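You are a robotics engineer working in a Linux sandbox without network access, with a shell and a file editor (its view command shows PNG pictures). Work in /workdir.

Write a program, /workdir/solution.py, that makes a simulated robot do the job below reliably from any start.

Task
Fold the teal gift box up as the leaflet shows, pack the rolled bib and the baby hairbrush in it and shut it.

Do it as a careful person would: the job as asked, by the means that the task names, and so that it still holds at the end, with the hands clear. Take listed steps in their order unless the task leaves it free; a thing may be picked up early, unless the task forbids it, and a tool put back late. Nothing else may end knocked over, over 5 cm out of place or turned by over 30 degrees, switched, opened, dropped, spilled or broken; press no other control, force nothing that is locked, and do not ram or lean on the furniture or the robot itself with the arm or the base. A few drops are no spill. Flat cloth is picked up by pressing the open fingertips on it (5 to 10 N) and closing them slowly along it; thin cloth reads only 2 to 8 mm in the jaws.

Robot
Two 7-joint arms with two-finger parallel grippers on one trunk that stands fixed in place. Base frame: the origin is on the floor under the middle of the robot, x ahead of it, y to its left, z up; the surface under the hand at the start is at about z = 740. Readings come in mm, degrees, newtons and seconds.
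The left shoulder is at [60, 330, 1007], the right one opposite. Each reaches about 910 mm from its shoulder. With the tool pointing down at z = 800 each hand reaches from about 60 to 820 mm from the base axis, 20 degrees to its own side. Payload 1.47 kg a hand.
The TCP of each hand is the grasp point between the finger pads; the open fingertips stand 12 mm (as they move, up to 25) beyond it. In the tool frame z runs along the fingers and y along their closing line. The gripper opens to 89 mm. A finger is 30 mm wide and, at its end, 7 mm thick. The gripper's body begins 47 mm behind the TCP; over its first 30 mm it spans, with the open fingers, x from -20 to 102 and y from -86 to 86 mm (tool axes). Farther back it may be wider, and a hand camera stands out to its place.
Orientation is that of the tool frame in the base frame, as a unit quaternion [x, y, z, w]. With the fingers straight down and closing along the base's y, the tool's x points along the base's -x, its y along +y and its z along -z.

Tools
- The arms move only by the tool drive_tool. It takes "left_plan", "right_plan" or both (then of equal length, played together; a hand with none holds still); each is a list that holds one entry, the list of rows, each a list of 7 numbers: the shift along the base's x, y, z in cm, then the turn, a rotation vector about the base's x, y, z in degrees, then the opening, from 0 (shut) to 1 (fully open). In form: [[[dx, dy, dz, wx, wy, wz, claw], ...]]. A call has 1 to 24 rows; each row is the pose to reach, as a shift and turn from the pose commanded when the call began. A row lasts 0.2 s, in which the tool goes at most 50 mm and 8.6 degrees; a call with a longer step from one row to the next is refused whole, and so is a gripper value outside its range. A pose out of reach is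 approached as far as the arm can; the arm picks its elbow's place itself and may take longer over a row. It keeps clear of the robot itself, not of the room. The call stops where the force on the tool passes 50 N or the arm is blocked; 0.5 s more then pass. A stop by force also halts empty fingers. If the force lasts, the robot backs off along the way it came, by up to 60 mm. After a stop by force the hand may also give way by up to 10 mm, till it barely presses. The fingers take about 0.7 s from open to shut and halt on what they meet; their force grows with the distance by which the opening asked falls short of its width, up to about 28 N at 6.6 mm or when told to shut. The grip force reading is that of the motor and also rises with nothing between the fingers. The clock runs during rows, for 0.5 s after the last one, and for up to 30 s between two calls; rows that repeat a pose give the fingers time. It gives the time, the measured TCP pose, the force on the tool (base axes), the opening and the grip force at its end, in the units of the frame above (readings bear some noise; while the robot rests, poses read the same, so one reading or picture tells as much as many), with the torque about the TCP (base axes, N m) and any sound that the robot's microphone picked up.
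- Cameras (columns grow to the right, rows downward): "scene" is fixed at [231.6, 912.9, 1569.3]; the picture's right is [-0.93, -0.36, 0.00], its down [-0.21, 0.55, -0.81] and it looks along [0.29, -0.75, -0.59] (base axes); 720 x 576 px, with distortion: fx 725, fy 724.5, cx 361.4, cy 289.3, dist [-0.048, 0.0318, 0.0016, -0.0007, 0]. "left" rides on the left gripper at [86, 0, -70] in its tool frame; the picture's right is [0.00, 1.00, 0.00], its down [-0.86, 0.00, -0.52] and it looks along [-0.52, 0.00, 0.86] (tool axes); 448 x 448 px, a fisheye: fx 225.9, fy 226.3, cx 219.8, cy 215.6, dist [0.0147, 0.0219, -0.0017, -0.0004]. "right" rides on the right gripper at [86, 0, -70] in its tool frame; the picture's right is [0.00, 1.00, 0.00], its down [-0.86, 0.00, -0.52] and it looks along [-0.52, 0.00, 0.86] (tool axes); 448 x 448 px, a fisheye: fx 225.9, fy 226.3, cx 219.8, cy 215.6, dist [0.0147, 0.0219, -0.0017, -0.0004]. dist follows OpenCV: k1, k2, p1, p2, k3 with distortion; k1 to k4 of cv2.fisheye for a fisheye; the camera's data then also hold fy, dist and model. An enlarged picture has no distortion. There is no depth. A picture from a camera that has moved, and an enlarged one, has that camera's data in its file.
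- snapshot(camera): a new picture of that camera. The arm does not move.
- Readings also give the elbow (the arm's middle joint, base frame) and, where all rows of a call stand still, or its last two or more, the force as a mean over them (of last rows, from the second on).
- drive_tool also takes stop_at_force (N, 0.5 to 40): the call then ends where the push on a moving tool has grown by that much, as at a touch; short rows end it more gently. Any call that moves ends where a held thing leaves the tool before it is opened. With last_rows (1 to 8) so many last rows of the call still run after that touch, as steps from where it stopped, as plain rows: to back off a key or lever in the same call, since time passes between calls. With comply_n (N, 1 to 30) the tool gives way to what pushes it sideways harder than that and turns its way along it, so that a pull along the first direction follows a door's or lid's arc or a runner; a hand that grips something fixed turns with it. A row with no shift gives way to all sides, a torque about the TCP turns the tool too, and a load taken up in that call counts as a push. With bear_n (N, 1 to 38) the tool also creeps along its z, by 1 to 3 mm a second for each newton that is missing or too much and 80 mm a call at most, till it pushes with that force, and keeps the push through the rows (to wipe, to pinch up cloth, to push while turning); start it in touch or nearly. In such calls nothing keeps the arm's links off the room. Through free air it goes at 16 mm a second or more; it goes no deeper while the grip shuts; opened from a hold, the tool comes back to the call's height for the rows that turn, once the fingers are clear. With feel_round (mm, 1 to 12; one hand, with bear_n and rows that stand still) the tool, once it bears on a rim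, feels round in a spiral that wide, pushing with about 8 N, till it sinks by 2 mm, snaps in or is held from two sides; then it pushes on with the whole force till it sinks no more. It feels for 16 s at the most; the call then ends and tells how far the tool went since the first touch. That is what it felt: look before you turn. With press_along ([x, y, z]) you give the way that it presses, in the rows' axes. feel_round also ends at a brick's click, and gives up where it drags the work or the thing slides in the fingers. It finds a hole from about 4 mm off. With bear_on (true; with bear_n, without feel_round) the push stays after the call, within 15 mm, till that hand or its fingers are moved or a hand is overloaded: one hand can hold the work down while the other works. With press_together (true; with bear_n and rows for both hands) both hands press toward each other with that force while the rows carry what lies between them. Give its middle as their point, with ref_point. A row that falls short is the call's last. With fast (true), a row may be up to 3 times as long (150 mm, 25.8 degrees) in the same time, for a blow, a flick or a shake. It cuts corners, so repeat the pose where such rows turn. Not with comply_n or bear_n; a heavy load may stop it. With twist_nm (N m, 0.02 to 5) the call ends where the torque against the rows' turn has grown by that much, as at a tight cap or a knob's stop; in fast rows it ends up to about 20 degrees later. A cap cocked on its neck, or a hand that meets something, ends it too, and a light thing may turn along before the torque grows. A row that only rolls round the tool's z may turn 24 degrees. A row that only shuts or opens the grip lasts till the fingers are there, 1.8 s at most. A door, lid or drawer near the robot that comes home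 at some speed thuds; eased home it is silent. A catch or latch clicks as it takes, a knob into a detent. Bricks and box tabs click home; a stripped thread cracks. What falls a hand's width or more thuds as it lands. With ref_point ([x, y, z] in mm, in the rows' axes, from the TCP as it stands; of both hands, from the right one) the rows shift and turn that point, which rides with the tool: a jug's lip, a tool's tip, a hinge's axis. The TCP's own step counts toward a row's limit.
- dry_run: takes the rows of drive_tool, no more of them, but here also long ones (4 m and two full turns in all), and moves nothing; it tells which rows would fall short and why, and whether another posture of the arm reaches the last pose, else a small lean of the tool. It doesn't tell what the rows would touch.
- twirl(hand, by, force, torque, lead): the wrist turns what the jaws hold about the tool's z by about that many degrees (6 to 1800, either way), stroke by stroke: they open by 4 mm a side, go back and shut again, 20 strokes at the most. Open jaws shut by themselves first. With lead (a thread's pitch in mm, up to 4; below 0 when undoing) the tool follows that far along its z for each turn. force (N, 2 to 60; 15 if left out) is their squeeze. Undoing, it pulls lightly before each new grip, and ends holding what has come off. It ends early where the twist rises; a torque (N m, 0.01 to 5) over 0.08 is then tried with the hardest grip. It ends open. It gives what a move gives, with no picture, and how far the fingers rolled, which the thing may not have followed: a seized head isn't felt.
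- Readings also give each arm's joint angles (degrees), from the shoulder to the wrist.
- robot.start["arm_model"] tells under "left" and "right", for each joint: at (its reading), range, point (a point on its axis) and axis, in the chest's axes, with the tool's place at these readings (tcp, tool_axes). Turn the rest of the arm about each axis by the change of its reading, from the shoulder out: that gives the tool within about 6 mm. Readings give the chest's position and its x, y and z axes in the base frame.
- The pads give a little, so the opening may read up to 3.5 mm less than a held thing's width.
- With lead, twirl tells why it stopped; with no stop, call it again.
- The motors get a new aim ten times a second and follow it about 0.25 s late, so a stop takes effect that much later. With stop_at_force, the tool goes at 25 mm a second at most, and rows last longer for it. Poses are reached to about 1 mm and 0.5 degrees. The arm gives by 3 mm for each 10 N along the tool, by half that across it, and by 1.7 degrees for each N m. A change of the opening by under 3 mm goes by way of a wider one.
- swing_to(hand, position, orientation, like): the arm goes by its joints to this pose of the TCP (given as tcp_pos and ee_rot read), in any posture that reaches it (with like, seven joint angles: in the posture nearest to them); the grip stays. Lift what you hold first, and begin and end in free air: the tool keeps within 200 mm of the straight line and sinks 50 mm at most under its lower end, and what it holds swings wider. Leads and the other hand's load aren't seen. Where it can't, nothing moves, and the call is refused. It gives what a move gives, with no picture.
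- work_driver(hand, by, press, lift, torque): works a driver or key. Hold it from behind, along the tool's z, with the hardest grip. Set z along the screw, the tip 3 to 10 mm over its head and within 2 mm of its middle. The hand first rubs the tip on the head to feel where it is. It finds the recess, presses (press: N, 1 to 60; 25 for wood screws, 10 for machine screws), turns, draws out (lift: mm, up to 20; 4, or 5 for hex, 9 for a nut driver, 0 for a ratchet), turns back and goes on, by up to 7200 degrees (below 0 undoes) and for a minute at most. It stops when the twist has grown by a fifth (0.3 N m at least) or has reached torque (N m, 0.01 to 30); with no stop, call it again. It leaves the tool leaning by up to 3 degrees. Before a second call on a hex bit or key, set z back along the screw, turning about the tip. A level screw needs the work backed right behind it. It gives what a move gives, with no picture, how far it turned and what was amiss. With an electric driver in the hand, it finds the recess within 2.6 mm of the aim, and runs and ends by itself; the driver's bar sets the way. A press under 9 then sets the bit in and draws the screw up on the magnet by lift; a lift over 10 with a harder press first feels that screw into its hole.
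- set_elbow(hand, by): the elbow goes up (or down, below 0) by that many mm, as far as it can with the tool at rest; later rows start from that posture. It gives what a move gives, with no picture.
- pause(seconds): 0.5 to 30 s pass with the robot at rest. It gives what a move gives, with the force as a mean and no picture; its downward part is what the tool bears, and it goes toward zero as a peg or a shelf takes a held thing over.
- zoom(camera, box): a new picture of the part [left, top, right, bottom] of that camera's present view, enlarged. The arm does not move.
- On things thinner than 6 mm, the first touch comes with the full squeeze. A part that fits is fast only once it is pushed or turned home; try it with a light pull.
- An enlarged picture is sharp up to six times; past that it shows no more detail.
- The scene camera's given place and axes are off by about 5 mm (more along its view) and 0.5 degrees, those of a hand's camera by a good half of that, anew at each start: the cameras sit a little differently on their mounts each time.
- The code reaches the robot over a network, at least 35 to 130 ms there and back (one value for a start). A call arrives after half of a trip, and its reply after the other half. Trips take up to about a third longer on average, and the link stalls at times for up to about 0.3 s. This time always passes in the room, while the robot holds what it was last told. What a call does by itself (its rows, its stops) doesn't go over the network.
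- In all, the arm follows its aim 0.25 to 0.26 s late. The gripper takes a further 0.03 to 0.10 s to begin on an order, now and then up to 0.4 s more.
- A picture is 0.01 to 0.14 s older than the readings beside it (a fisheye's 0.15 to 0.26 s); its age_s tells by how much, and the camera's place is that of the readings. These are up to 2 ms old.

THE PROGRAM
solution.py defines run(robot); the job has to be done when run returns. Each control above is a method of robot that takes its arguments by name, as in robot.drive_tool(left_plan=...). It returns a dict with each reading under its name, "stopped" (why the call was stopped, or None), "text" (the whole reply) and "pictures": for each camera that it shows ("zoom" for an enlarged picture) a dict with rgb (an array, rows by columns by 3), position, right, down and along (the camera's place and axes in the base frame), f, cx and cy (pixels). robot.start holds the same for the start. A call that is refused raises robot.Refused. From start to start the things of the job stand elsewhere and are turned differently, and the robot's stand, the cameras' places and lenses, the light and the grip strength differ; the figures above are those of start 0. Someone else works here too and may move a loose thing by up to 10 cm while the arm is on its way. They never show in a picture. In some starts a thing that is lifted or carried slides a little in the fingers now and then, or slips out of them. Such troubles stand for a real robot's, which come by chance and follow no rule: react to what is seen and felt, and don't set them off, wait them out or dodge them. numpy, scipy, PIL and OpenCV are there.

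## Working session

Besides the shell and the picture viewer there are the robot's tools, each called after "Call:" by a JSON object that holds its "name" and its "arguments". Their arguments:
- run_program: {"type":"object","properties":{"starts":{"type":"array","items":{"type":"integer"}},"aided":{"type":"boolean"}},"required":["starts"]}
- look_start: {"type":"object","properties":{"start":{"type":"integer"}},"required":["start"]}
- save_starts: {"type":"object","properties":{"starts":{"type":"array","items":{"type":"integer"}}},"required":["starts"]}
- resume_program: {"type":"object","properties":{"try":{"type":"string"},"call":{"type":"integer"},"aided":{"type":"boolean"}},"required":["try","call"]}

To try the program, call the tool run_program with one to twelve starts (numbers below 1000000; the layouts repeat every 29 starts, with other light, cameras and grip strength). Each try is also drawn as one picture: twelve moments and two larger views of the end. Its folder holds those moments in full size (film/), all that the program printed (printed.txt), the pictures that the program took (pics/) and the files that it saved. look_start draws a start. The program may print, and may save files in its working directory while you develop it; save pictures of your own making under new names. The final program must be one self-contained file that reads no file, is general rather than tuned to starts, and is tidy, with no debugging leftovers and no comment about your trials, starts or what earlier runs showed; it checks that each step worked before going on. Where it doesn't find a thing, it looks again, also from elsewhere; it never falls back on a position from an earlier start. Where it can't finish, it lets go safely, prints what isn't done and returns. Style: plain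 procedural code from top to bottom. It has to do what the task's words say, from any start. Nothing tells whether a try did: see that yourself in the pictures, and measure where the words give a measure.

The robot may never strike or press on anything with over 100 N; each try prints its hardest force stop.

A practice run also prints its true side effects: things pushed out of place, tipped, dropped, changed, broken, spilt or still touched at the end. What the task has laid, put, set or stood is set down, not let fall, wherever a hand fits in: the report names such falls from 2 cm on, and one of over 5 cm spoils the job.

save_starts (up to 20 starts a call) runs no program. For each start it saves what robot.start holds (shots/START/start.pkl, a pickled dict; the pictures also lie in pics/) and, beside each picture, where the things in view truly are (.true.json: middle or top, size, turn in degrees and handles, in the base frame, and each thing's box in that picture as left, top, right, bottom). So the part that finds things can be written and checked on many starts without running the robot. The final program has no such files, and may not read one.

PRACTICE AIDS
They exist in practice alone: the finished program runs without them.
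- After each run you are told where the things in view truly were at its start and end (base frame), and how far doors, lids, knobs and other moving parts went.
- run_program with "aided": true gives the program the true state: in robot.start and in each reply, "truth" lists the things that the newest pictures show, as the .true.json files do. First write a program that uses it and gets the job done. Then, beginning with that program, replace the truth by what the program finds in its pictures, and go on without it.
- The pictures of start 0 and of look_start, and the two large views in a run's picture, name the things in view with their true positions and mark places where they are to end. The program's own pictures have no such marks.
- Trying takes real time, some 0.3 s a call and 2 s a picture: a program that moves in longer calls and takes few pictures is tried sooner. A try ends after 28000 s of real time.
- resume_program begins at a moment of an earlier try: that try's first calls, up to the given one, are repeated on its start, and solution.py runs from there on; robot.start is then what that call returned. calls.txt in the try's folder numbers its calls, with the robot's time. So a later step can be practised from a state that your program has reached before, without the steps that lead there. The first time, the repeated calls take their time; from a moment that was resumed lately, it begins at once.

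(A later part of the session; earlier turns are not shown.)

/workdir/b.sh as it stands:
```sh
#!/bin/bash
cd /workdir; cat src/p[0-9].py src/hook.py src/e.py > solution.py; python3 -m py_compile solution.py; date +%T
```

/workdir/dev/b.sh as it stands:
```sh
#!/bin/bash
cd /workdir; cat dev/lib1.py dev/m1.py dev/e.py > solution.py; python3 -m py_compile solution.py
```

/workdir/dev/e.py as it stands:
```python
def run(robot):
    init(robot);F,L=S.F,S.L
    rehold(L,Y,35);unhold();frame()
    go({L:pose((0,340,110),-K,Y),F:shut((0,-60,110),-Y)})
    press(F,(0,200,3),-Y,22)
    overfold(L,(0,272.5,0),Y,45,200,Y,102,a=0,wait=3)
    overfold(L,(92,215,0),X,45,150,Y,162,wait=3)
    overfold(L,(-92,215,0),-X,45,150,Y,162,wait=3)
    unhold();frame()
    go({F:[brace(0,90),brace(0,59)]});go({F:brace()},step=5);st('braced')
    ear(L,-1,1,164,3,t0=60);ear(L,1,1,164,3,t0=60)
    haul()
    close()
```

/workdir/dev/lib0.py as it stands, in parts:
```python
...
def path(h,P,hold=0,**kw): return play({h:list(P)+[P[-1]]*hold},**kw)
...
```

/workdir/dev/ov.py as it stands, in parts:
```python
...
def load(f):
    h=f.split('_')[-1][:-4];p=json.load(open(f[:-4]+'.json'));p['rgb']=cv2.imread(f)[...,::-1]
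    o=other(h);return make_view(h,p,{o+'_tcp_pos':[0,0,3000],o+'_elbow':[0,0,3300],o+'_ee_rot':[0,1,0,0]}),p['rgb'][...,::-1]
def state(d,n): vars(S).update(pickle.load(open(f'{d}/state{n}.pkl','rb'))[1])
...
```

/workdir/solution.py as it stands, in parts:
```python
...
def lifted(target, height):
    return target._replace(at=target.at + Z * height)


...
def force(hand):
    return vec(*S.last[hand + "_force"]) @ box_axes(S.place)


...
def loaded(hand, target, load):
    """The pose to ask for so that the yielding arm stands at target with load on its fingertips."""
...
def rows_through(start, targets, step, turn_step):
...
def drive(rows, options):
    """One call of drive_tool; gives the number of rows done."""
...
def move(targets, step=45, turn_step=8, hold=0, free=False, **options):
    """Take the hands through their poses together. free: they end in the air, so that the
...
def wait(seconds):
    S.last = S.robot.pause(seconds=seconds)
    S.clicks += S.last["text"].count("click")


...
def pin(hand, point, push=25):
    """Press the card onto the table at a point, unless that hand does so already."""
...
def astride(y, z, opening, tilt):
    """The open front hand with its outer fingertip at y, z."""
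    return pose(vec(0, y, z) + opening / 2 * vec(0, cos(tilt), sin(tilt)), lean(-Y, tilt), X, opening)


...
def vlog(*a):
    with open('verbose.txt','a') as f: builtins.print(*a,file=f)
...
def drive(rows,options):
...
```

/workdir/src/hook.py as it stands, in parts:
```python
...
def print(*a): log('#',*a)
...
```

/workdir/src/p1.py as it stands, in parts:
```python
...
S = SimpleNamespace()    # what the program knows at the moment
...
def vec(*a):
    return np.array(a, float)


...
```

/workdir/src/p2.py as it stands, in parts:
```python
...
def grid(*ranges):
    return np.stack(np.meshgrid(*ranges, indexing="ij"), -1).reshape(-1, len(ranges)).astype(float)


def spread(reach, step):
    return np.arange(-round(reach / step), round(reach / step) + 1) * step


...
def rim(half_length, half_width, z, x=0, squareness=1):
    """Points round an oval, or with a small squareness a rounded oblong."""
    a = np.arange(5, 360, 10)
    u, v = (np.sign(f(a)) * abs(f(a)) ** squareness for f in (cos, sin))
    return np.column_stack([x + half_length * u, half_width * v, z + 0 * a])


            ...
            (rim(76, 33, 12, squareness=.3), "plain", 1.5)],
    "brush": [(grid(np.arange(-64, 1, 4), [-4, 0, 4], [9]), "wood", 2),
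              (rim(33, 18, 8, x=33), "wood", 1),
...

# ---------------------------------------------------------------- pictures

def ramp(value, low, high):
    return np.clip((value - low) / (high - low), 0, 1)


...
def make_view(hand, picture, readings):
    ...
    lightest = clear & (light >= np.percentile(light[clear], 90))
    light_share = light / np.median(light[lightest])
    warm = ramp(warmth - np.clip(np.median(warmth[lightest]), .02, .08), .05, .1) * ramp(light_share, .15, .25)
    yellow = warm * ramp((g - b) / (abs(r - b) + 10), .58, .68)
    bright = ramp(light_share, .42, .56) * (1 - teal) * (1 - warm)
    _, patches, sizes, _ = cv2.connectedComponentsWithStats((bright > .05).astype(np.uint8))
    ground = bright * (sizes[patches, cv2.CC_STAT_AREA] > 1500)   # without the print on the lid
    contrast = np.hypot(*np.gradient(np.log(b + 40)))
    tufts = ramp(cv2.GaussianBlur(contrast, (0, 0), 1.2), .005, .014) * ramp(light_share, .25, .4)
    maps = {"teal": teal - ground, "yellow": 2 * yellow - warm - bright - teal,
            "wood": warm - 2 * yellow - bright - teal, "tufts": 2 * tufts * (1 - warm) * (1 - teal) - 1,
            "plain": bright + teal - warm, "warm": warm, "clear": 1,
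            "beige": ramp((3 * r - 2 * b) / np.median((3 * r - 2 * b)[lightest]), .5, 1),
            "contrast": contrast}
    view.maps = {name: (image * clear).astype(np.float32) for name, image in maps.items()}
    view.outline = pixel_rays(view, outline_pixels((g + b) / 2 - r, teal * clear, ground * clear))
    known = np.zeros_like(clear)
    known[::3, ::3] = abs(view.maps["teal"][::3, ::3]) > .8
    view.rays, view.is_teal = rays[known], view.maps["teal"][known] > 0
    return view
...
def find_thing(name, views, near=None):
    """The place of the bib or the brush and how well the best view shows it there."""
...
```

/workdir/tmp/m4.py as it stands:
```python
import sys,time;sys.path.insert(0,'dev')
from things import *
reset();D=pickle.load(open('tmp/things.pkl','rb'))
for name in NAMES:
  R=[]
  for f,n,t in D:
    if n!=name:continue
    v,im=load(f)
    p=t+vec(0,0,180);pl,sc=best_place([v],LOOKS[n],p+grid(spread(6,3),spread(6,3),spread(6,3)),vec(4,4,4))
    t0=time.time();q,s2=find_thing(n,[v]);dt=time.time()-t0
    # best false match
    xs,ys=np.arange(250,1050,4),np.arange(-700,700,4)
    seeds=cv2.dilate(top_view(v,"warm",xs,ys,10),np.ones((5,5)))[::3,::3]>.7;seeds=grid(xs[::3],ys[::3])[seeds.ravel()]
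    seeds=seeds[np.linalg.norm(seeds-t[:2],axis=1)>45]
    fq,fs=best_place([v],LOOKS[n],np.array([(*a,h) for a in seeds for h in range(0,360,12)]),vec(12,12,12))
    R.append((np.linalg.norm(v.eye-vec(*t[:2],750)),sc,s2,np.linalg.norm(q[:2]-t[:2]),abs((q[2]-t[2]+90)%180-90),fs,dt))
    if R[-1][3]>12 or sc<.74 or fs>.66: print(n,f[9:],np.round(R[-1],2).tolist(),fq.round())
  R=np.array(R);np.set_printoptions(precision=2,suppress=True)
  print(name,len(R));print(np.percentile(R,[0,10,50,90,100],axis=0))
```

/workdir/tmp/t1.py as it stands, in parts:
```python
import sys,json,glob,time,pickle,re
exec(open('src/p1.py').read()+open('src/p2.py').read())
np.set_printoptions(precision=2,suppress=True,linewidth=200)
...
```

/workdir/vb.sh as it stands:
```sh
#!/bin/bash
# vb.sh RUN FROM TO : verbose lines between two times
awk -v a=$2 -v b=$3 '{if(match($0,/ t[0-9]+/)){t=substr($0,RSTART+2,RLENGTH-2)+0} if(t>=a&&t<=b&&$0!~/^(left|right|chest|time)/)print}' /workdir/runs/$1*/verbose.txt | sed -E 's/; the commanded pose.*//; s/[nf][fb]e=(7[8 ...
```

View /workdir/tmp/a.png

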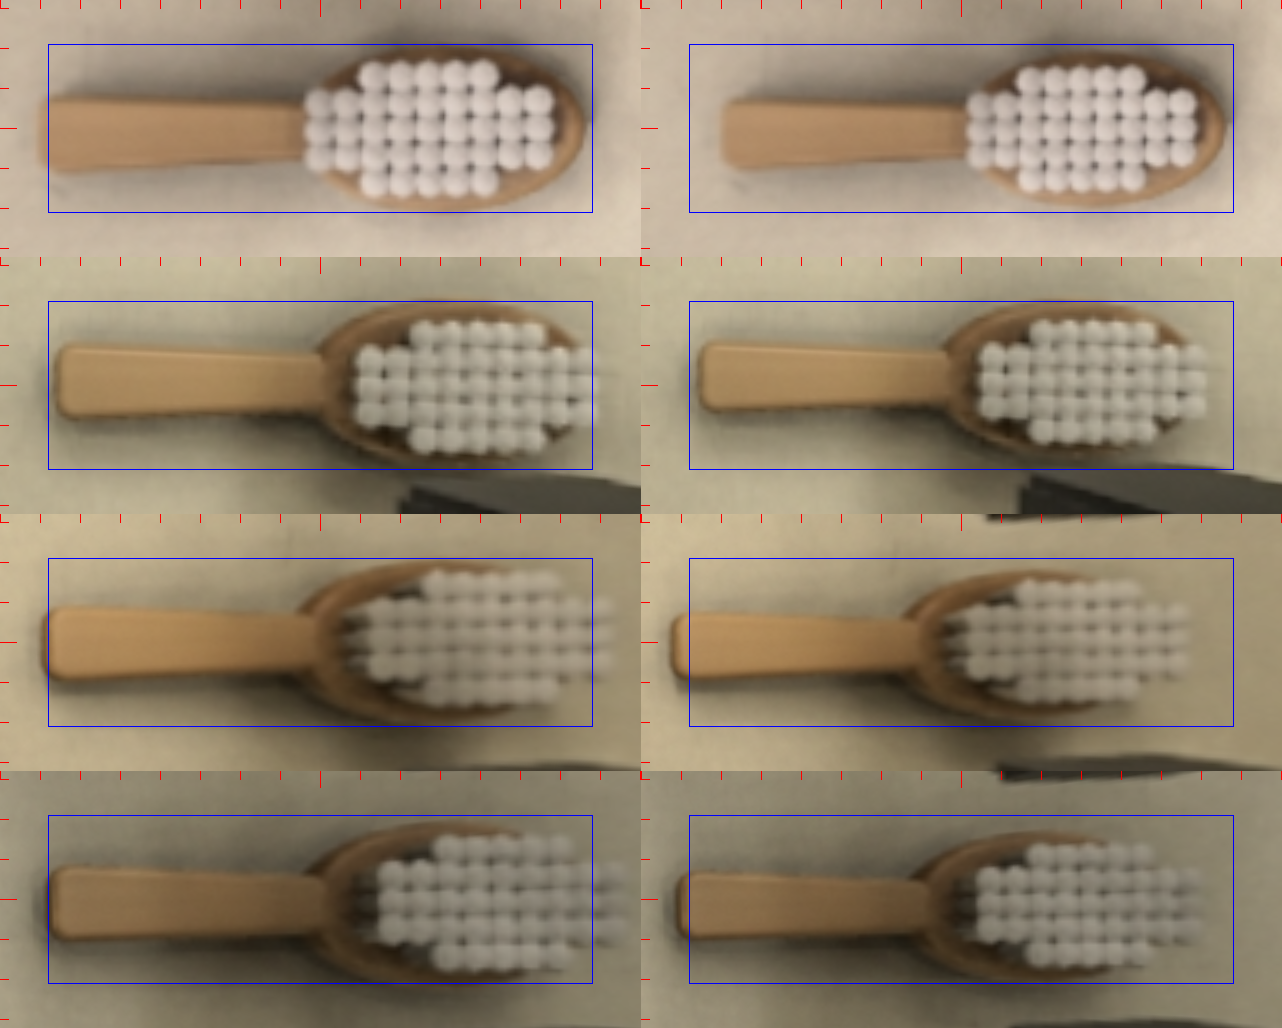

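```bash
cd /workdir && python3 - <<'E'
p='src/p2.py';s=open(p).read()
a=s.index('    "brush": [(grid(np.arange(-64');b=s.index('# ---------------------------------------------------------------- pictures')
s=s[:a]+'''    "brush": [(grid(np.arange(-65, -6, 4), [-5, 0, 5], [10]), "wood", 2),
              (rim(34, 18.5, 7, x=31), "wood", .5),
              (rim(33, 17, 7, x=31), "head", .5),
              (np.r_[grid(31 + spread(25, 5), spread(6, 6), [25]), grid(31 + spread(12, 4), [-12, 12], [25])],
               "tufts", 1.3),
              (np.r_[grid(np.arange(-72, -12, 5), [-14, 14], [8]), grid([-72], spread(8, 2), [8])], "plain", 1),
              (np.r_[grid(np.arange(-80, -12, 5), [-28, 28], [5]), rim(55, 42, 5, x=31)[np.r_[0:12, 24:36]]],
               "bare", 2.2)]}


'''+s[b:]
s=s.replace('''    tufts = ramp(cv2.GaussianBlur(contrast, (0, 0), 1.2), .005, .014) * ramp(light_share, .25, .4)
''','''    busy = cv2.GaussianBlur(contrast, (0, 0), 1.2)
    tufts = ramp(busy, .005, .014) * ramp(light_share, .25, .4) * (1 - warm) * (1 - teal)
''')
s=s.replace('''"tufts": 2 * tufts * (1 - warm) * (1 - teal) - 1,
''','''"tufts": 2 * tufts - 1, "head": 2 * (warm + tufts) - 1,
            "bare": 2 * (bright * ramp(busy, .03, .012) + teal + yellow) - 1,
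''')
open(p,'w').write(s)
E
sed -i 's/if R\[-1\]\[3\]>12 or sc<.74 or fs>.66/if R[-1][3]>12 or sc<.72 or fs>.62/' tmp/m4.py; python3 tmp/m4.py; python3 tmp/m5.py
```

```text
bib runs/052_start0/pics/294_left.png [173.61, 0.96, 0.97, 14.52, 6.16, 0.34, 0.03] [712. 238.   0.]
bib runs/054_start3/pics/084_right.png [515.78, 0.41, 0.48, 22.41, 24.06, 0.28, 0.02] [482. 257. 128.]
bib 58
[[172.44   0.41   0.48   0.39   0.02   0.27   0.02]
 [190.17   0.86   0.86   2.29   0.41   0.29   0.02]
 [363.12   0.97   0.97   4.9    1.44   0.34   0.03]
 [468.9    1.     1.     9.41   4.41   0.38   0.04]
 [515.78   1.     1.    22.41  24.06   0.49   0.06]]
brush shots/2/pics/000_right.png [316.31, 0.71, 0.71, 6.99, 1.01, 0.51, 0.07] [ 585. -606.  183.]
brush shots/3/pics/000_right.png [436.76, 0.68, 0.68, 3.16, 1.39, 0.61, 0.1] [ 625. -499.  353.]
brush shots/7/pics/000_right.png [495.66, 0.72, 0.74, 13.47, 1.32, 0.61, 0.13] [ 563. -457.  188.]
brush shots/12/pics/000_right.png [477.8, 0.8, 0.8, 3.03, 0.99, 0.64, 0.12] [ 573. -408.  186.]
brush shots/14/pics/000_right.png [442.29, 0.65, 0.65, 3.4, 1.42, 0.61, 0.07] [ 593. -607.  182.]
brush shots/19/pics/000_right.png [442.83, 0.78, 0.78, 5.08, 0.94, 0.63, 0.16] [ 623. -408.  188.]
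brush shots/27/pics/000_right.png [334.45, 0.94, 0.94, 6.71, 0.14, 0.66, 0.08] [ 617. -458.  187.]
brush runs/048_start2/pics/006_right.png [467.97, 0.78, 0.78, 8.5, 0.4, 0.63, 0.1] [ 624. -596.  185.]
brush runs/048_start3/pics/006_right.png [380.36, 0.92, 0.92, 2.18, 0.12, 0.63, 0.11] [ 620. -502.  188.]
brush runs/048_start7/pics/006_right.png [346.3, 0.97, 0.97, 6.06, 0.52, 0.68, 0.1] [ 588. -446.  352.]
brush runs/051_start0/pics/013_right.png [399.85, 0.95, 0.94, 6.3, 0.13, 0.63, 0.07] [ 672. -548.  189.]
brush runs/053_start0/pics/256_left.png [506.69, 0.21, 0.33, 191.97, 76.24, 0.33, 0.05] [ 735. -572.  280.]
brush runs/053_start0/pics/311_right.png [221.24, 0.91, 0.91, 4.46, 0.3, 0.62, 0.07] [ 673. -544.  179.]
brush runs/054_start3/pics/006_right.png [367.32, 0.71, 0.71, 1.49, 1.47, 0.52, 0.09] [ 622. -502.  184.]
brush runs/054_start3/pics/013_right.png [376.93, 0.91, 0.91, 1.34, 0.9, 0.64, 0.1] [ 619. -503.  188.]
brush runs/054_start3/pics/291_right.png [217.76, 0.9, 0.9, 2.86, 1.02, 0.66, 0.06] [ 642. -503.  353.]
brush runs/054_start4/pics/007_right.png [345.31, 0.94, 0.94, 6.16, 0.48, 0.64, 0.07] [ 665. -446.  182.]
brush runs/054_start4/pics/013_right.png [379.73, 0.91, 0.91, 6.12, 0.28, 0.69, 0.09] [ 675. -459.  188.]
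brush runs/054_start8/pics/013_right.png [370.83, 0.91, 0.91, 0.96, 0.02, 0.69, 0.08] [ 673. -458.  189.]
brush runs/057_start1/pics/007_right.png [389.68, 0.91, 0.91, 3.64, 0.38, 0.62, 0.1] [ 618. -458.  185.]
brush runs/057_start1/pics/014_right.png [372.49, 0.94, 0.94, 3.01, 0.9, 0.66, 0.08] [ 623. -454.  188.]
brush runs/057_start4/pics/007_right.png [344.7, 0.94, 0.94, 6.35, 0.24, 0.63, 0.07] [ 664. -446.  182.]
brush runs/057_start4/pics/013_right.png [379.27, 0.91, 0.91, 6.1, 0.22, 0.68, 0.08] [ 675. -459.  188.]
brush runs/057_start8/pics/013_right.png [370.83, 0.91, 0.91, 1.46, 0.38, 0.68, 0.07] [ 673. -457.  188.]
brush runs/057_start8/pics/320_right.png [380.08, 0.93, 0.93, 1.51, 0.76, 0.63, 0.07] [ 660. -457.  189.]
brush 54
[[185.42   0.21   0.33   0.23   0.02   0.33   0.04]
 [207.5    0.74   0.75   1.44   0.16   0.41   0.06]
 [371.66   0.9    0.9    4.42   0.65   0.61   0.08]
 [477.12   0.94   0.94   6.99   1.72   0.66   0.12]
 [506.69   0.99   0.99 191.97  76.24   0.69   0.16]]
[[0.88 0.17 0.85 0.6  0.48 0.48 0.7 ]
 [1.   0.23 0.93 0.79 0.62 0.64 0.78]
 [1.   0.28 1.   1.   0.96 0.88 0.9 ]
 [1.   0.46 1.   1.   1.   0.98 0.94]]
[[ 0.76 -0.57  0.17  0.06  0.46  0.1   0.41]
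 [ 0.89 -0.32  0.92  0.78  0.84  0.41  0.61]
 [ 1.    0.06  1.    0.98  0.99  0.71  0.66]
 [ 1.    0.26  1.    1.    1.    0.95  0.69]]
```

```bash
cd /workdir && cat > tmp/m7.py <<'E'
import sys,time;sys.path.insert(0,'dev')
from things import *
for d in('runs/057_start5','runs/054_start3','runs/053_start0'):
    state(d,16);t=S.things['brush'];b=S.things['bib']
    fs=sorted(glob.glob(d+'/pics/*_[lr]*.png'))
    for f in fs[-34:]:
        p=json.load(open(f[:-4]+'.json'))
        if np.linalg.norm(vec(*t[:2],750)-p['position'])>330: continue
        v,im=load(f);q,s=find_thing('brush',[v],t);q2,s2=find_thing('bib',[v],b)
        if s>.5 or s2>.6: print(f[5:],'brush %.2f'%s,(q-t).round(),'bib %.2f'%s2,None if q2 is None else (q2-b).round())
E
python3 tmp/m7.py
```

```text
057_start5/pics/511_right.png brush 0.22 [-15.  76. 138.] bib 1.00 [  2.   3. 181.]
057_start5/pics/551_right.png brush 0.86 [-3.  0. -3.] bib 0.93 [ -2.   4. 180.]
057_start5/pics/559_left.png brush 0.87 [ 2. -2. -3.] bib 0.90 [  6.  -4. 179.]
057_start5/pics/564_left.png brush 0.87 [ 2. -3. -3.] bib 0.91 [ 6. -5. -1.]
054_start3/pics/285_left.png brush 0.23 [106. -13.  93.] bib 0.99 [ 0. -0. -0.]
054_start3/pics/305_right.png brush 0.86 [-3. -1. -2.] bib 0.93 [-2. -5. -0.]
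054_start3/pics/314_right.png brush 0.85 [ 1.  3. -0.] bib 0.92 [  3.   2. 182.]
054_start3/pics/318_right.png brush 0.86 [ 0.  3. -1.] bib 0.92 [4. 2. 2.]
053_start0/pics/305_left.png brush 0.20 [  13.   43. -160.] bib 1.00 [  0.   0. 181.]
053_start0/pics/326_right.png brush 0.84 [ 1. -1. -2.] bib 0.95 [ -1.   1. 183.]
053_start0/pics/330_left.png brush 0.88 [ 3. -3.  0.] bib 0.95 [  4.  -6. 181.]
053_start0/pics/334_left.png brush 0.88 [ 4. -4. -0.] bib 0.95 [ 4. -6.  1.]
```

```bash
cd /workdir && ./vb.sh 057_start4 34 84 170 | grep -v "see(" | cut -c1-150; echo; ./vb.sh 057_start5 34 57 170 | grep slide_blank | cut -c1-150
```

```text
pick:776 t35|F -18.9 -301.5 242.1 F -0 -1 0|L -121.2 296.3 6.9 F -0 -1 -0 w71.7 |box 1 -0 1 y0.4 t0 
pick:779 t36|F -19.0 -301.4 242.1 F -0 -0 1|L -121.1 296.2 1.8 F 0 0 -1 w47.3 |box 1 -0 1 y0.4 t0 
carry:810 t38|F -19.0 -301.4 242.1 F 1 0 -0|L -121.1 296.4 12.7 F 1 0 0 w47.3|held -117 300 24 t0 g19 |box 1 -0 1 y0.4 t0 
carry:811 t39|F -18.9 -301.4 242.1 F 0 -0 -1|L -120.1 297.7 69.9 F 1 -1 -1 w47.3|held -116 302 81 t0 g20 |box 1 -0 1 y0.4 t0 
set_down:790 t41|F -18.9 -301.3 242.1 F -0 0 0|L -148.2 393.9 70.3 F 0 -1 0 w46.3|held -143 395 77 t6 g1 |box 1 -0 1 y0.4 t0 
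   ! stopped in row 1 (left hand): the held thing left the tool
set_down:791 t42|F -18.8 -301.5 242.0 F -0 -1 1|L -148.1 394.3 62.3 F 1 -1 0|held -142 398 13 t0 g16 |box 1 -0 1 y0.4 t0 
# Could not bring the blank and the things within reach: a hand was stopped in row 1 (left hand): the held thing left the tool
back_off:1376 t43|F -18.9 -301.5 242.0 F -0 1 -0|L -148.2 394.3 62.3 F 1 1 0 |box 1 -0 1 y0.4 t0 
back_off:1376 t45|F -18.9 -301.4 242.0 F -0 -0 -1|L -149.8 393.5 226.3 F 1 0 0 |box 1 -0 1 y0.4 t0 
overview:718 t49|F -20.0 -76.1 249.5 F -0 0 0|L -87.6 175.9 248.3 F 0 -1 0 |box 1 -0 1 y0.4 t0 
  find bib [604.5 363.2  69.8] 0.28 err [ 36.5 -43.8] 69
  find brush [ 734.7 -449.4  316.2] 0.32 err [ 197.7 -123.4] 38
  choose [550. -10.   0.] [] edge 432.0 0.0 992
slide_blank:905 t52|F 0.5 -165.5 87.8 F 1 -0 -0|L 1.1 286.3 86.1 F 0 -1 -1 |box 1 -0 1 y0.5 t0 
slide_blank:909 t53|F 0.1 -164.9 12.7 F 1 0 0|L 0.3 283.0 13.7 F -1 -0 0 |box 0 1 1 y0.7 t0 
slide_blank:910 t55|F -0.6 -164.6 7.7 F 3 1 10|L -1.4 286.1 7.6 F 1 -0 9 |box 0 1 2 y0.7 t0 
slide_blank:918 t57|F -2.9 -163.3 7.7 F -2 2 10|L 1.1 289.2 7.7 F 5 2 10 |box 18 1 2 y-6.0 t0 
slide_blank:919 t58|F -0.6 -164.3 79.2 F 0 0 0|L -0.1 287.7 81.2 F 0 -0 0 |box 18 1 2 y-6.0 t0 
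overview:718 t61|F -1.8 -64.4 249.7 F 0 -1 -0|L -0.1 192.9 247.4 F -0 -0 -1 |box 18 1 2 y-6.0 t0 
  find bib [594.4 433.3 130.3] 0.33 err [26.4 26.3] -51
  find brush [ 731.3 -444.2  322.1] 0.35 err [ 194.3 -118.2] 44
  choose [567.9  -8.8  -5.8] [] edge 432.0 0.0 992
== 2 fold the far side up t60.6 |box 0 -0 2 y-0.2 t0 
pin:970 t63|F 1.3 -68.2 218.4 F 0 -1 0|L -37.4 189.0 247.2 F -0 1 1 |box 0 -0 2 y-0.2 t0 
pin:970 t65|F 1.2 -68.5 218.6 F 0 -1 -0|L -1.3 5.6 115.3 F -1 -0 0 |box 0 -0 2 y-0.2 t0 
inspect:950 t67|F 0.5 -68.8 220.5 F -0 0 0|L -1.3 6.2 115.2 F -0 0 1 |box 0 -0 2 y-0.2 t0 
pin:974 t69|F 0.7 -69.2 220.5 F -0 -0 -0|L 1.7 7.6 14.5 F 0 -1 -0 |box 0 -1 2 y-0.1 t0 
pin:976 t71|F 0.3 -69.2 220.7 F 1 1 0|L -2.1 6.0 8.8 F -0 1 21 |box 0 -1 1 y-0.1 t0 
inspect:950 t72|F -0.3 -69.1 221.0 F 0 0 1|L -2.1 6.0 8.8 F 0 -0 22 |box 0 -1 1 y-0.1 t0 
lift_edge:997 t75|F 165.0 -6.8 7.4 F -1 1 0|L -2.2 6.4 8.8 F 1 0 21 |box 0 -0 1 y-0.2 t0 
lift_edge:999 t77|F 155.7 -6.4 5.2 F 2 1 1|L -2.2 6.4 8.8 F -0 0 21 |box 0 -0 1 y-0.2 t0 
lift_edge:1001 t79|F 155.3 -6.4 5.1 F 6 -1 3|L -2.2 6.5 8.8 F -6 1 22 |box 0 -0 1 y-0.2 t0 
lift_edge:1003 t81|F 154.3 -6.3 5.3 F 17 -1 2|L -2.2 6.4 8.8 F -12 1 23 |box 0 -0 1 y-0.2 t0 
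lift_edge:1013 t84|F 145.5 -6.9 30.9 F 14 -1 5|L -2.4 6.2 8.8 F -10 1 22 |box -1 -1 1 y-0.2 t0 fs=30

slide_blank:905 t36|F 0.3 -163.8 86.6 F 1 -0 -0|L -0.2 285.0 88.2 F 0 0 -0 |box 0 1 1 y-0.3 t0 
  see(slide_blank) t36 [625.5 -51.9  22.1] n638 mis 0/3445 0/3312 err 0.5 -0.1 y0.1 
slide_blank:909 t38|F -0.3 -165.1 13.3 F -0 -0 1|L -0.8 286.2 12.6 F 0 0 0 |box -1 0 1 y-0.1 t0 
slide_blank:910 t40|F 0.2 -165.3 7.7 F 1 -1 11|L 0.6 284.1 7.9 F -0 1 11 |box -1 0 2 y-0.1 t0 
slide_blank:918 t42|F 2.4 -166.4 7.8 F 3 -1 14|L 0.1 285.7 7.6 F -1 0 12 |box 30 0 2 y8.0 t0 
slide_blank:919 t43|F -0.1 -165.6 78.1 F 1 -0 -0|L 0.9 284.0 77.6 F 1 0 -0 |box 29 0 2 y8.0 t0 
slide_blank:905 t48|F -0.2 -165.1 88.2 F 1 -0 0|L -0.1 285.2 86.4 F -0 -1 0 |box -0 1 2 y0.4 t0 
  see(slide_blank) t48 [598.  -60.5   7.4] n784 mis 0/3436 0/3281 err 1.0 -0.6 y-0.6 
slide_blank:909 t50|F -0.0 -165.4 12.3 F 0 1 -0|L 0.6 285.3 13.3 F 1 -0 -0 |box -1 1 2 y0.6 t0 
slide_blank:910 t51|F 0.2 -165.4 7.7 F -1 0 10|L 0.1 285.2 7.8 F 2 0 10 |box 0 1 2 y0.6 t0 
slide_blank:918 t52|F 1.6 -166.0 7.7 F 3 1 12|L -1.1 285.3 7.4 F -2 -0 11 |box 16 1 2 y4.0 t0 
slide_blank:919 t54|F -0.0 -165.2 77.6 F -0 -1 0|L 0.1 284.3 79.0 F 0 -1 -0 |box 16 1 2 y4.0 t0 
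```

```bash
cd /workdir && cat rs.py && python3 rs.py 057_start4 9 10 && cat >> solution.py <<'E'

_stand=stand_front_up
def stand_front_up():
    move({S.L:S.pin.pose},step=6,hold=1)
    move({S.L:S.pin.pose},hold=8,bear_n=25,bear_on=True,press_along=[0,0,-1]);vlog(S.last['text'][:600])
    _stand()
def roll_inner_wall():
    for stage in ((-85, 36, 46, 25), (-84, 32, 44, 21), (-83, 27, 42, 16), (-81, 21, 37, 9), (-80, 14, 31, 0)):
        rows=rows_through(S.aim[S.F],[loaded(S.F, astride(*stage), Z * 4)],4,3)
        drive({S.F:rows+rows[-1:]},{})
        if S.last['stopped']: vlog(S.last['text'][:500]); wait(.5); vlog(force(S.L))
    move({S.L:S.aim[S.L]},hold=2)
    move({S.L:lifted(S.aim[S.L],1)},hold=2)
    move({S.L:lifted(S.aim[S.L],-5)},hold=2)
    raise ValueError
E
```

```text
# usage: rs.py run_prefix step [last]  -> writes src/e.py for a resume, prints try & call
import sys,glob,base64,re,pickle,os
d=glob.glob('/workdir/runs/%s*'%sys.argv[1])[0];n=int(sys.argv[2]);last=int(sys.argv[3]) if len(sys.argv)>3 else 99
b=open(f'{d}/state{n}.pkl','rb').read()
open('/workdir/src/e.py','w').write('def run(robot): resume(robot,%r,%d,%d)\n'%(base64.b64encode(b).decode(),n,last))
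t=float(re.search(r'== %d .*? t([\d.]+)'%n,open(d+'/log.txt').read()).group(1))
L=open(d+'/calls.txt').read().split('\n')
print(os.path.basename(d),t,*[l[:70] for l in L if any(abs(float(x)-t)<.45 for x in re.findall(r'\d+\.\d+',l)[:1])],sep='\n')
os.system('/workdir/b.sh')
01:15:44
057_start4
252.8
130 252.8 s drive_tool
131 253.1 s snapshot
```

Call:
{"name": "resume_program", "arguments": {"try": "057_start4", "call": 131, "aided": true}}

```text
start 4: the program ran to its end; ended at 300 s after 26 calls; force stops 0; side effects: gift box is still touched; gift box front is still touched; gift box inner is still touched; picture: runs/058_start4/film.png
truly, at the start (base frame, mm): teal gift box middle [600.0, -15.0, 741.0], turned -15.0 degrees; rolled bib middle [565.0, 309.0, 753.0], turned -150.0 degrees; teal gift box inside top [600.0, -14.0, 743.0], turned -15.0 degrees; baby hairbrush middle [537.0, -326.0, 752.0], turned 98.0 degrees; teal gift box inner wall middle [557.0, -172.0, 741.0], turned to -0.0 degrees (shut 90.0, open 0.0); teal gift box wall top middle [564.0, -144.0, 741.0], turned to -0.0 degrees (shut 90.0, open 0.0); teal gift box left front ear middle [454.0, -81.0, 741.0], turned to -0.0 degrees (shut 90.0, open 0.0); teal gift box front wall middle [572.0, -115.0, 741.0], turned to -0.0 degrees (shut 90.0, open 0.0); teal gift box left back ear middle [509.0, 116.0, 741.0], turned to 0.0 degrees (shut 90.0, open 0.0); thumb nut middle [525.0, -460.0, 748.0], turned 90.0 degrees; teal gift box left side middle [481.0, 18.0, 741.0], turned to 0.0 degrees (shut 90.0, open 0.0); teal gift box left lid wing middle [546.0, 212.0, 741.0], turned to 0.0 degrees (shut 90.0, open 0.0); thumb nut middle [525.0, -522.0, 748.0],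 turned 90.0 degrees; teal gift box right front ear middle [691.0, -147.0, 741.0], turned to -0.0 degrees (shut 90.0, open 0.0); teal gift box back wall middle [627.0, 84.0, 741.0], turned to -0.0 degrees (shut 90.0, open 0.0); teal gift box lid middle [654.0, 179.0, 741.0], turned to 0.0 degrees (shut 90.0, open 0.0)
truly, at the end (base frame, mm): teal gift box middle [573.0, -10.0, 741.0], turned -6.0 degrees; rolled bib middle [568.0, 407.0, 753.0], turned -179.0 degrees; teal gift box inside top [573.0, -9.0, 743.0], turned -6.0 degrees; baby hairbrush middle [537.0, -326.0, 752.0], turned 98.0 degrees; teal gift box inner wall middle [567.0, -70.0, 779.0], turned to 126.3 degrees (shut 90.0, open 0.0); teal gift box front wall middle [565.0, -86.0, 768.0], turned to 90.3 degrees (shut 90.0, open 0.0); teal gift box wall top middle [565.0, -85.0, 798.0], turned to 21.4 degrees (shut 90.0, open 0.0); teal gift box back wall middle [584.0, 92.0, 741.0], turned to 0.2 degrees (shut 90.0, open 0.0); teal gift box left front ear middle [497.0, -76.0, 770.0], turned to 89.9 degrees (shut 90.0, open 0.0); teal gift box right back ear middle [650.0, 60.0, 770.0], turned to 81.3 degrees (shut 90.0, open 0.0); teal gift box right front ear middle [634.0, -90.0, 770.0], turned to 89.9 degrees (shut 90.0, open 0.0); teal gift box left back ear middle [513.0, 74.0, 770.0], turned to 81.6 degrees (shut 90.0, open 0.0); teal gift box right side middle [671.0, -21.0, 768.0], turned to 86.4 degrees (shut 90.0, open 0.0); teal gift box left side middle [476.0, 0.0, 768.0], turned to 86.4 degrees (shut 90.0, open 0.0); teal gift box lid middle [595.0, 190.0, 742.0], turned to -0.2 degrees (shut 90.0, open 0.0); teal gift box right lid wing middle [707.0, 181.0, 742.0], turned to 0.0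 degrees (shut 90.0, open 0.0)
truly, parts that move: teal gift box inner wall turns from 90 (shut) to 0 (open) degrees: -0 at the start, -0 to 149.9 on the way, 126.3 at the end; teal gift box wall top turns from 90 (shut) to 0 (open) degrees: -0 at the start, -0.1 to 22.7 on the way, 21.4 at the end; teal gift box left front ear turns from 90 (shut) to 0 (open) degrees: -0 at the start, -17.6 to 144.8 on the way, 89.9 at the end; teal gift box front wall turns from 90 (shut) to 0 (open) degrees: -0 at the start, -0.1 to 90.3 on the way, 90.3 at the end; teal gift box left back ear turns from 90 (shut) to 0 (open) degrees: 0 at the start, -17.6 to 143.9 on the way, 81.6 at the end; teal gift box left side turns from 90 (shut) to 0 (open) degrees: 0 at the start, 0 to 142.6 on the way, 86.4 at the end; teal gift box left lid wing turns from 90 (shut) to 0 (open) degrees: 0 at the start, 0 to 0.1 on the way, 0 at the end; teal gift box right front ear turns from 90 (shut) to 0 (open) degrees: -0 at the start, -12.9 to 142.7 on the way, 89.9 at the end
```

```bash
cd /workdir && cut -c1-260 runs/058_start4/verbose.txt | sed -E 's/ [nf][fb]e=[0-9]+//g' | grep -v -E "^(left|right)_(ee|ft|joint|elbow|grip)|^chest|straighten" | head -60
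```

```text
== 9 fold the front wall up and lock it t253.1 |box -1 -1 1 y0.0 t0 wt=10 iw=88 ns=80 fs=80
stand_front_up:1518 t255|F -2.2 -42.7 218.7 F -1 0 -1|L 0.9 34.9 12.2 F 0 -1 -0 |box -1 -1 1 y0.0 t0 wt=10 iw=88 ns=80 fs=80
stand_front_up:1519 t257|F -2.8 -42.7 219.0 F -0 0 0|L 3.6 34.0 8.7 F -8 3 24 |box 3 -2 1 y0.0 t0 wt=10 iw=88 ns=80 fs=80
time_s: 257.2
left_tcp_pos: [576.7, 35.8, 770.8]
left_force: [-7.4, 3.9, 23.7]
left_mean force: [-6.3, 3.52, 19.91]
left_still pressing with: 25
right_tcp_pos: [560.9, -54.9, 982.8]
right_force: [-0.4, 0.4, 0.5]
right_mean force: [0.18, 0.05, -0.13]
right_
stand_front_up:1172 t261|F 1.4 -130.6 170.6 F -0 -1 1|L 4.1 33.7 8.7 F -6 3 23 |box 3 -2 1 y0.0 t0 wt=10 iw=88 ns=80 fs=80
stand_front_up:1177 t274|F 1.7 -130.8 34.4 F 0 -0 0 w50.0|L 4.9 32.9 8.9 F -5 3 24 |box 4 -3 1 y0.0 t0 wt=10 iw=88 ns=84 fs=84
stand_front_up:1178 t275|F 2.0 -136.3 32.8 F -1 -7 2 w3.8|L 5.1 33.0 8.9 F -5 2 25 |box 4 -3 1 y0.0 t0 wt=8 iw=86 ns=84 fs=84
stand_front_up:1179 t278|F 1.9 -113.4 64.9 F -0 -7 1 w4.1|L 5.6 33.4 8.6 F -4 1 24 |box 4 -2 1 y0.0 t0 fw=36 wt=8 iw=70 ns=84 fs=84
stand_front_up:1180 t279|F 2.3 -127.7 51.3 F -0 -6 2 w3.5|L 5.7 33.4 8.6 F -3 2 22 |box 4 -2 1 y0.0 t0 fw=18 wt=9 iw=76 ns=84 fs=84
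stand_front_up:1181 t280|F 1.3 -109.9 43.8 F -1 -1 -0 w88.8|L 5.7 33.4 8.6 F -5 2 24 |box 4 -2 1 y0.0 t0 fw=15 wt=9 iw=81 ns=84 fs=84
stand_front_up:1182 t282|F 1.8 -95.3 15.1 F -0 0 -0 w88.8|L 5.8 33.4 8.6 F -5 3 25 |box 4 -2 1 y0.0 t0 fw=14 wt=9 iw=81 ns=84 fs=84
stand_front_up:1185 t285|F 2.2 -51.4 65.6 F 3 -3 -1 w88.8|L 6.1 33.9 8.5 F -5 3 25 |box 4 -2 1 y0.0 t0 fw=75 wt=9 iw=81 ns=82 fs=81
stand_front_up:1187 t287|F 0.4 -65.2 56.4 F -0 -1 1 w48.8|L 6.1 33.9 8.5 F -6 3 25 |box 4 -2 1 y0.0 t0 fw=80 wt=9 iw=82 ns=82 fs=81
lock_front:1213 t289|F 0.3 -63.6 46.8 F 1 1 6 w46.5|L 6.1 33.9 8.5 F -4 3 25 |box 4 -2 1 y0.0 t0 fw=82 wt=10 iw=94 ns=82 fs=81
   ! stopped in row 3 (right hand): the held thing left the tool; the commanded pose is now the measured one
lock_front:1213 t290|F 0.0 -61.7 44.2 F 0 -2 0 w45.4|L 6.2 33.9 8.5 F -4 4 25 |box 4 -2 1 y0.0 t0 fw=84 wt=10 iw=98 ns=82 fs=83
time_s: 290.2
left_tcp_pos: [579.1, 35.5, 770.6]
left_force: [-3.7, 4.3, 25.0]
left_still pressing with: 25
right_tcp_pos: [561.4, -77.6, 805.7]
right_force: [-0.1, -2.2, 0.3]
rig
[-4.2  3.2 24.7]
lock_front:1213 t293|F -0.7 -62.4 29.6 F 0 1 2 w42.6|L 6.2 33.9 8.5 F -4 3 25 |box 4 -2 1 y0.0 t0 fw=89 wt=12 iw=115 ns=84 fs=84
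lock_front:1213 t294|F 0.1 -61.7 21.5 F 1 1 3 w38.3|L 6.2 33.8 8.5 F -4 3 25 |box 4 -2 1 y0.0 t0 fw=90 wt=16 iw=122 ns=85 fs=85
lock_front:1213 t296|F 0.4 -63.3 12.9 F 2 3 2 w32.9|L 6.3 33.8 8.5 F -4 3 26 |box 4 -2 1 y0.0 t0 fw=90 wt=22 iw=125 ns=86 fs=86
roll_inner_wall:1526 t297|F -0.2 -63.6 11.5 F 2 3 1 w32.5|L 6.3 33.8 8.6 F -5 3 26 |box 4 -2 1 y0.0 t0 fw=90 wt=22 iw=126 ns=86 fs=86
roll_inner_wall:1527 t298|F -0.4 -63.7 11.1 F 3 2 0 w32.5|L 6.3 33.7 8.5 F -4 3 23 |box 4 -2 1 y0.0 t0 fw=90 wt=22 iw=126 ns=86 fs=86
roll_inner_wall:1528 t300|F -0.4 -63.7 11.1 F 1 2 2 w32.5|L 6.3 33.7 8.6 F -7 3 32 |box 4 -2 1 y0.0 t0 fw=90 wt=21 iw=126 ns=86 fs=86
Traceback (most recent call last):
  File "solution.py", line 1501, in attempt
    try: return _att(what,step,arguments)
                ~~~~^^^^^^^^^^^^^^^^^^^^^
  File "solution.py", line 1390, in attempt
    step(*arguments)
    ~~~~^^^^^^^^^^^^
  File "solution.py", line 1213, in lock_front
    flat = roll_inner_wall()
  File "solution.py", line 1529, in roll_inner_wall
    raise ValueError
ValueError

== end |box 4 -2 1 y0.0 t0 fw=90 wt=21 iw=126 ns=86 fs=86
```

```bash
cd /workdir && ./vb.sh 057_start4 356 486 190 | grep -E "roll_inner_wall:11(89|90|97)|lock_front|roll_inner_wall:1186" | sed -E 's/ [nf][fb]e=[0-9]+//g; s/\|L[^|]*//' | cut -c1-130
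```

```text
roll_inner_wall:1190 t357|F -1.4 -68.6 3.9 F -0 -2 -1 w23.7|box -2 -2 1 y-0.6 t0 fw=90 wt=31 iw=129 ns=88 fs=88 
roll_inner_wall:1197 t360|F -1.0 -75.4 3.6 F -2 -2 -1 w9.0|box -2 -2 1 y-0.6 t0 fw=90 wt=58 iw=121 ns=88 fs=88 
lock_front:1206 t362|F 0.2 -72.9 10.7 F 1 2 -0 w45.5|box -2 -2 1 y-0.6 t0 fw=89 wt=36 iw=116 ns=88 fs=88 
lock_front:1207 t363|F 0.1 -73.6 83.7 F -0 -1 -0 w45.1|box -2 -2 1 y-0.6 t0 fw=52 wt=26 iw=88 ns=85 fs=84 
lock_front:1210 t366|F -0.1 -75.5 82.7 F -0 -0 -1|box -2 -2 1 y-0.6 t0 fw=52 wt=26 iw=88 ns=84 fs=84 
lock_front:1211 t369|F -1.6 -72.1 56.3 F -1 3 15|box -2 -2 1 y-0.6 t0 fw=54 wt=26 iw=95 ns=90 fs=90 
lock_front:1212 t371|F -0.6 -75.2 80.4 F -0 -0 1|box -2 -2 1 y-0.6 t0 fw=52 wt=26 iw=88 ns=85 fs=85 
  see(lock_front) t373 [568.4  -4.2  -6.4] n252 mis 6/2529 err 0.3 0.8 y0.6 fs=86/85 fw=52/52 ns=85/85
roll_inner_wall:1186 t400|F -1.1 -65.7 45.0 F 1 -2 4 w52.3|box -1 0 1 y-0.5 t0 fw=70 wt=20 iw=90 ns=83 fs=83 
roll_inner_wall:1186 t402|F -1.1 -64.3 41.0 F -2 -2 8 w50.0|box -1 0 1 y-0.5 t0 fw=72 wt=17 iw=98 ns=87 fs=87 
roll_inner_wall:1186 t403|F -0.6 -62.6 35.0 F -4 -1 10 w47.5|box -1 0 1 y-0.5 t0 fw=75 wt=18 iw=104 ns=90 fs=90 
roll_inner_wall:1186 t405|F -0.1 -60.7 30.3 F -4 -2 15 w46.0|box -1 0 1 y-0.5 t0 fw=79 wt=9 iw=114 ns=91 fs=91 
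roll_inner_wall:1186 t406|F -1.3 -62.7 9.7 F -0 -1 1 w32.5|box -1 0 2 y-0.5 t0 fw=88 wt=27 iw=122 ns=91 fs=91 
roll_inner_wall:1186 t407|F -2.0 -62.8 11.1 F -0 3 -1 w32.5|box -1 0 1 y-0.5 t0 fw=88 wt=28 iw=121 ns=91 fs=90 
roll_inner_wall:1189 t408|F -0.5 -66.7 7.6 F -0 1 1 w29.5|box -1 0 1 y-0.5 t0 fw=89 wt=34 iw=122 ns=90 fs=90 
roll_inner_wall:1190 t410|F -0.4 -71.8 5.6 F -0 -7 2 w13.3|box -1 0 1 y-0.5 t0 fw=91 wt=49 iw=126 ns=90 fs=90 
roll_inner_wall:1197 t414|F -0.3 -73.2 5.4 F -3 -1 -1 w8.9|box -1 0 1 y-0.5 t0 fw=90 wt=59 iw=121 ns=90 fs=90 
lock_front:1206 t415|F 0.1 -72.4 11.2 F -0 1 1 w45.7|box -1 0 1 y-0.5 t0 fw=89 wt=39 iw=116 ns=90 fs=90 
lock_front:1207 t416|F 1.4 -72.0 86.9 F -1 0 0 w45.4|box -1 0 1 y-0.5 t0 fw=52 wt=28 iw=87 ns=85 fs=85 
lock_front:1210 t420|F -1.8 -76.1 79.6 F -0 -0 -1|box -1 0 1 y-0.5 t0 fw=52 wt=28 iw=87 ns=85 fs=85 
lock_front:1211 t422|F 0.6 -72.2 56.1 F 1 3 13|box -1 0 1 y-0.5 t0 fw=54 wt=28 iw=93 ns=90 fs=90 
lock_front:1212 t424|F 2.0 -74.4 81.2 F 0 -0 -0|box -1 0 1 y-0.5 t0 fw=52 wt=28 iw=87 ns=86 fs=86 
  see(lock_front) t426 [564.4  -4.   -7.5] n238 mis 5/2498 err -2.7 0.7 y-0.5 fs=83/86 fw=50/52 ns=89/86
roll_inner_wall:1186 t453|F 0.5 -66.9 45.6 F -2 -2 4 w52.2|box -0 -0 1 y-0.6 t0 fw=70 wt=21 iw=90 ns=84 fs=84 
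roll_inner_wall:1186 t455|F 0.8 -65.5 41.6 F -2 -4 8 w50.4|box -0 -0 1 y-0.6 t0 fw=72 wt=19 iw=97 ns=87 fs=87 
roll_inner_wall:1186 t456|F 1.2 -64.1 36.9 F -3 -2 11 w48.4|box -0 -0 1 y-0.6 t0 fw=74 wt=19 iw=102 ns=90 fs=90 
roll_inner_wall:1186 t457|F 1.6 -61.9 32.0 F -4 -1 16 w46.0|box -0 -0 1 y-0.6 t0 fw=79 wt=11 iw=113 ns=91 fs=91 
roll_inner_wall:1186 t460|F 0.3 -63.8 11.7 F 1 -0 -1 w32.0|box -0 -1 2 y-0.6 t0 fw=88 wt=29 iw=121 ns=91 fs=91 
roll_inner_wall:1186 t461|F -0.6 -64.0 11.9 F 2 0 -2 w32.0|box -0 -1 1 y-0.6 t0 fw=88 wt=29 iw=121 ns=91 fs=91 
roll_inner_wall:1189 t462|F -0.6 -65.8 5.7 F 0 2 -2 w31.4|box -0 -1 1 y-0.6 t0 fw=89 wt=34 iw=119 ns=90 fs=90 
roll_inner_wall:1190 t464|F -0.1 -73.3 4.2 F -4 -7 1 w12.0|box -0 -0 1 y-0.6 t0 fw=91 wt=52 iw=125 ns=89 fs=89 
roll_inner_wall:1197 t467|F 0.1 -73.9 4.2 F 3 2 0 w9.1|box -0 -0 1 y-0.6 t0 fw=90 wt=59 iw=121 ns=90 fs=89 
lock_front:1206 t468|F -0.5 -73.3 10.2 F -0 1 0 w45.7|box -0 -0 1 y-0.6 t0 fw=89 wt=40 iw=115 ns=89 fs=89 
lock_front:1207 t470|F 0.9 -73.8 85.2 F 1 0 1 w45.1|box -0 -0 1 y-0.6 t0 fw=52 wt=28 iw=87 ns=86 fs=86 
lock_front:1210 t473|F -1.1 -74.4 81.3 F -0 0 -0|box -0 -0 1 y-0.6 t0 fw=52 wt=28 iw=87 ns=86 fs=86 
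lock_front:1211 t476|F -0.0 -71.3 56.1 F -3 2 17|box -0 -0 1 y-0.6 t0 fw=54 wt=29 iw=93 ns=90 fs=90 
lock_front:1212 t478|F -0.8 -74.9 80.7 F -0 1 -1|box -0 -0 1 y-0.6 t0 fw=52 wt=29 iw=87 ns=86 fs=86 
  see(lock_front) t480 [567.8  -4.7  -6.3] n252 mis 6/2504 err 0.7 0.4 y0.7 fs=87/86 fw=53/52 ns=85/86
```

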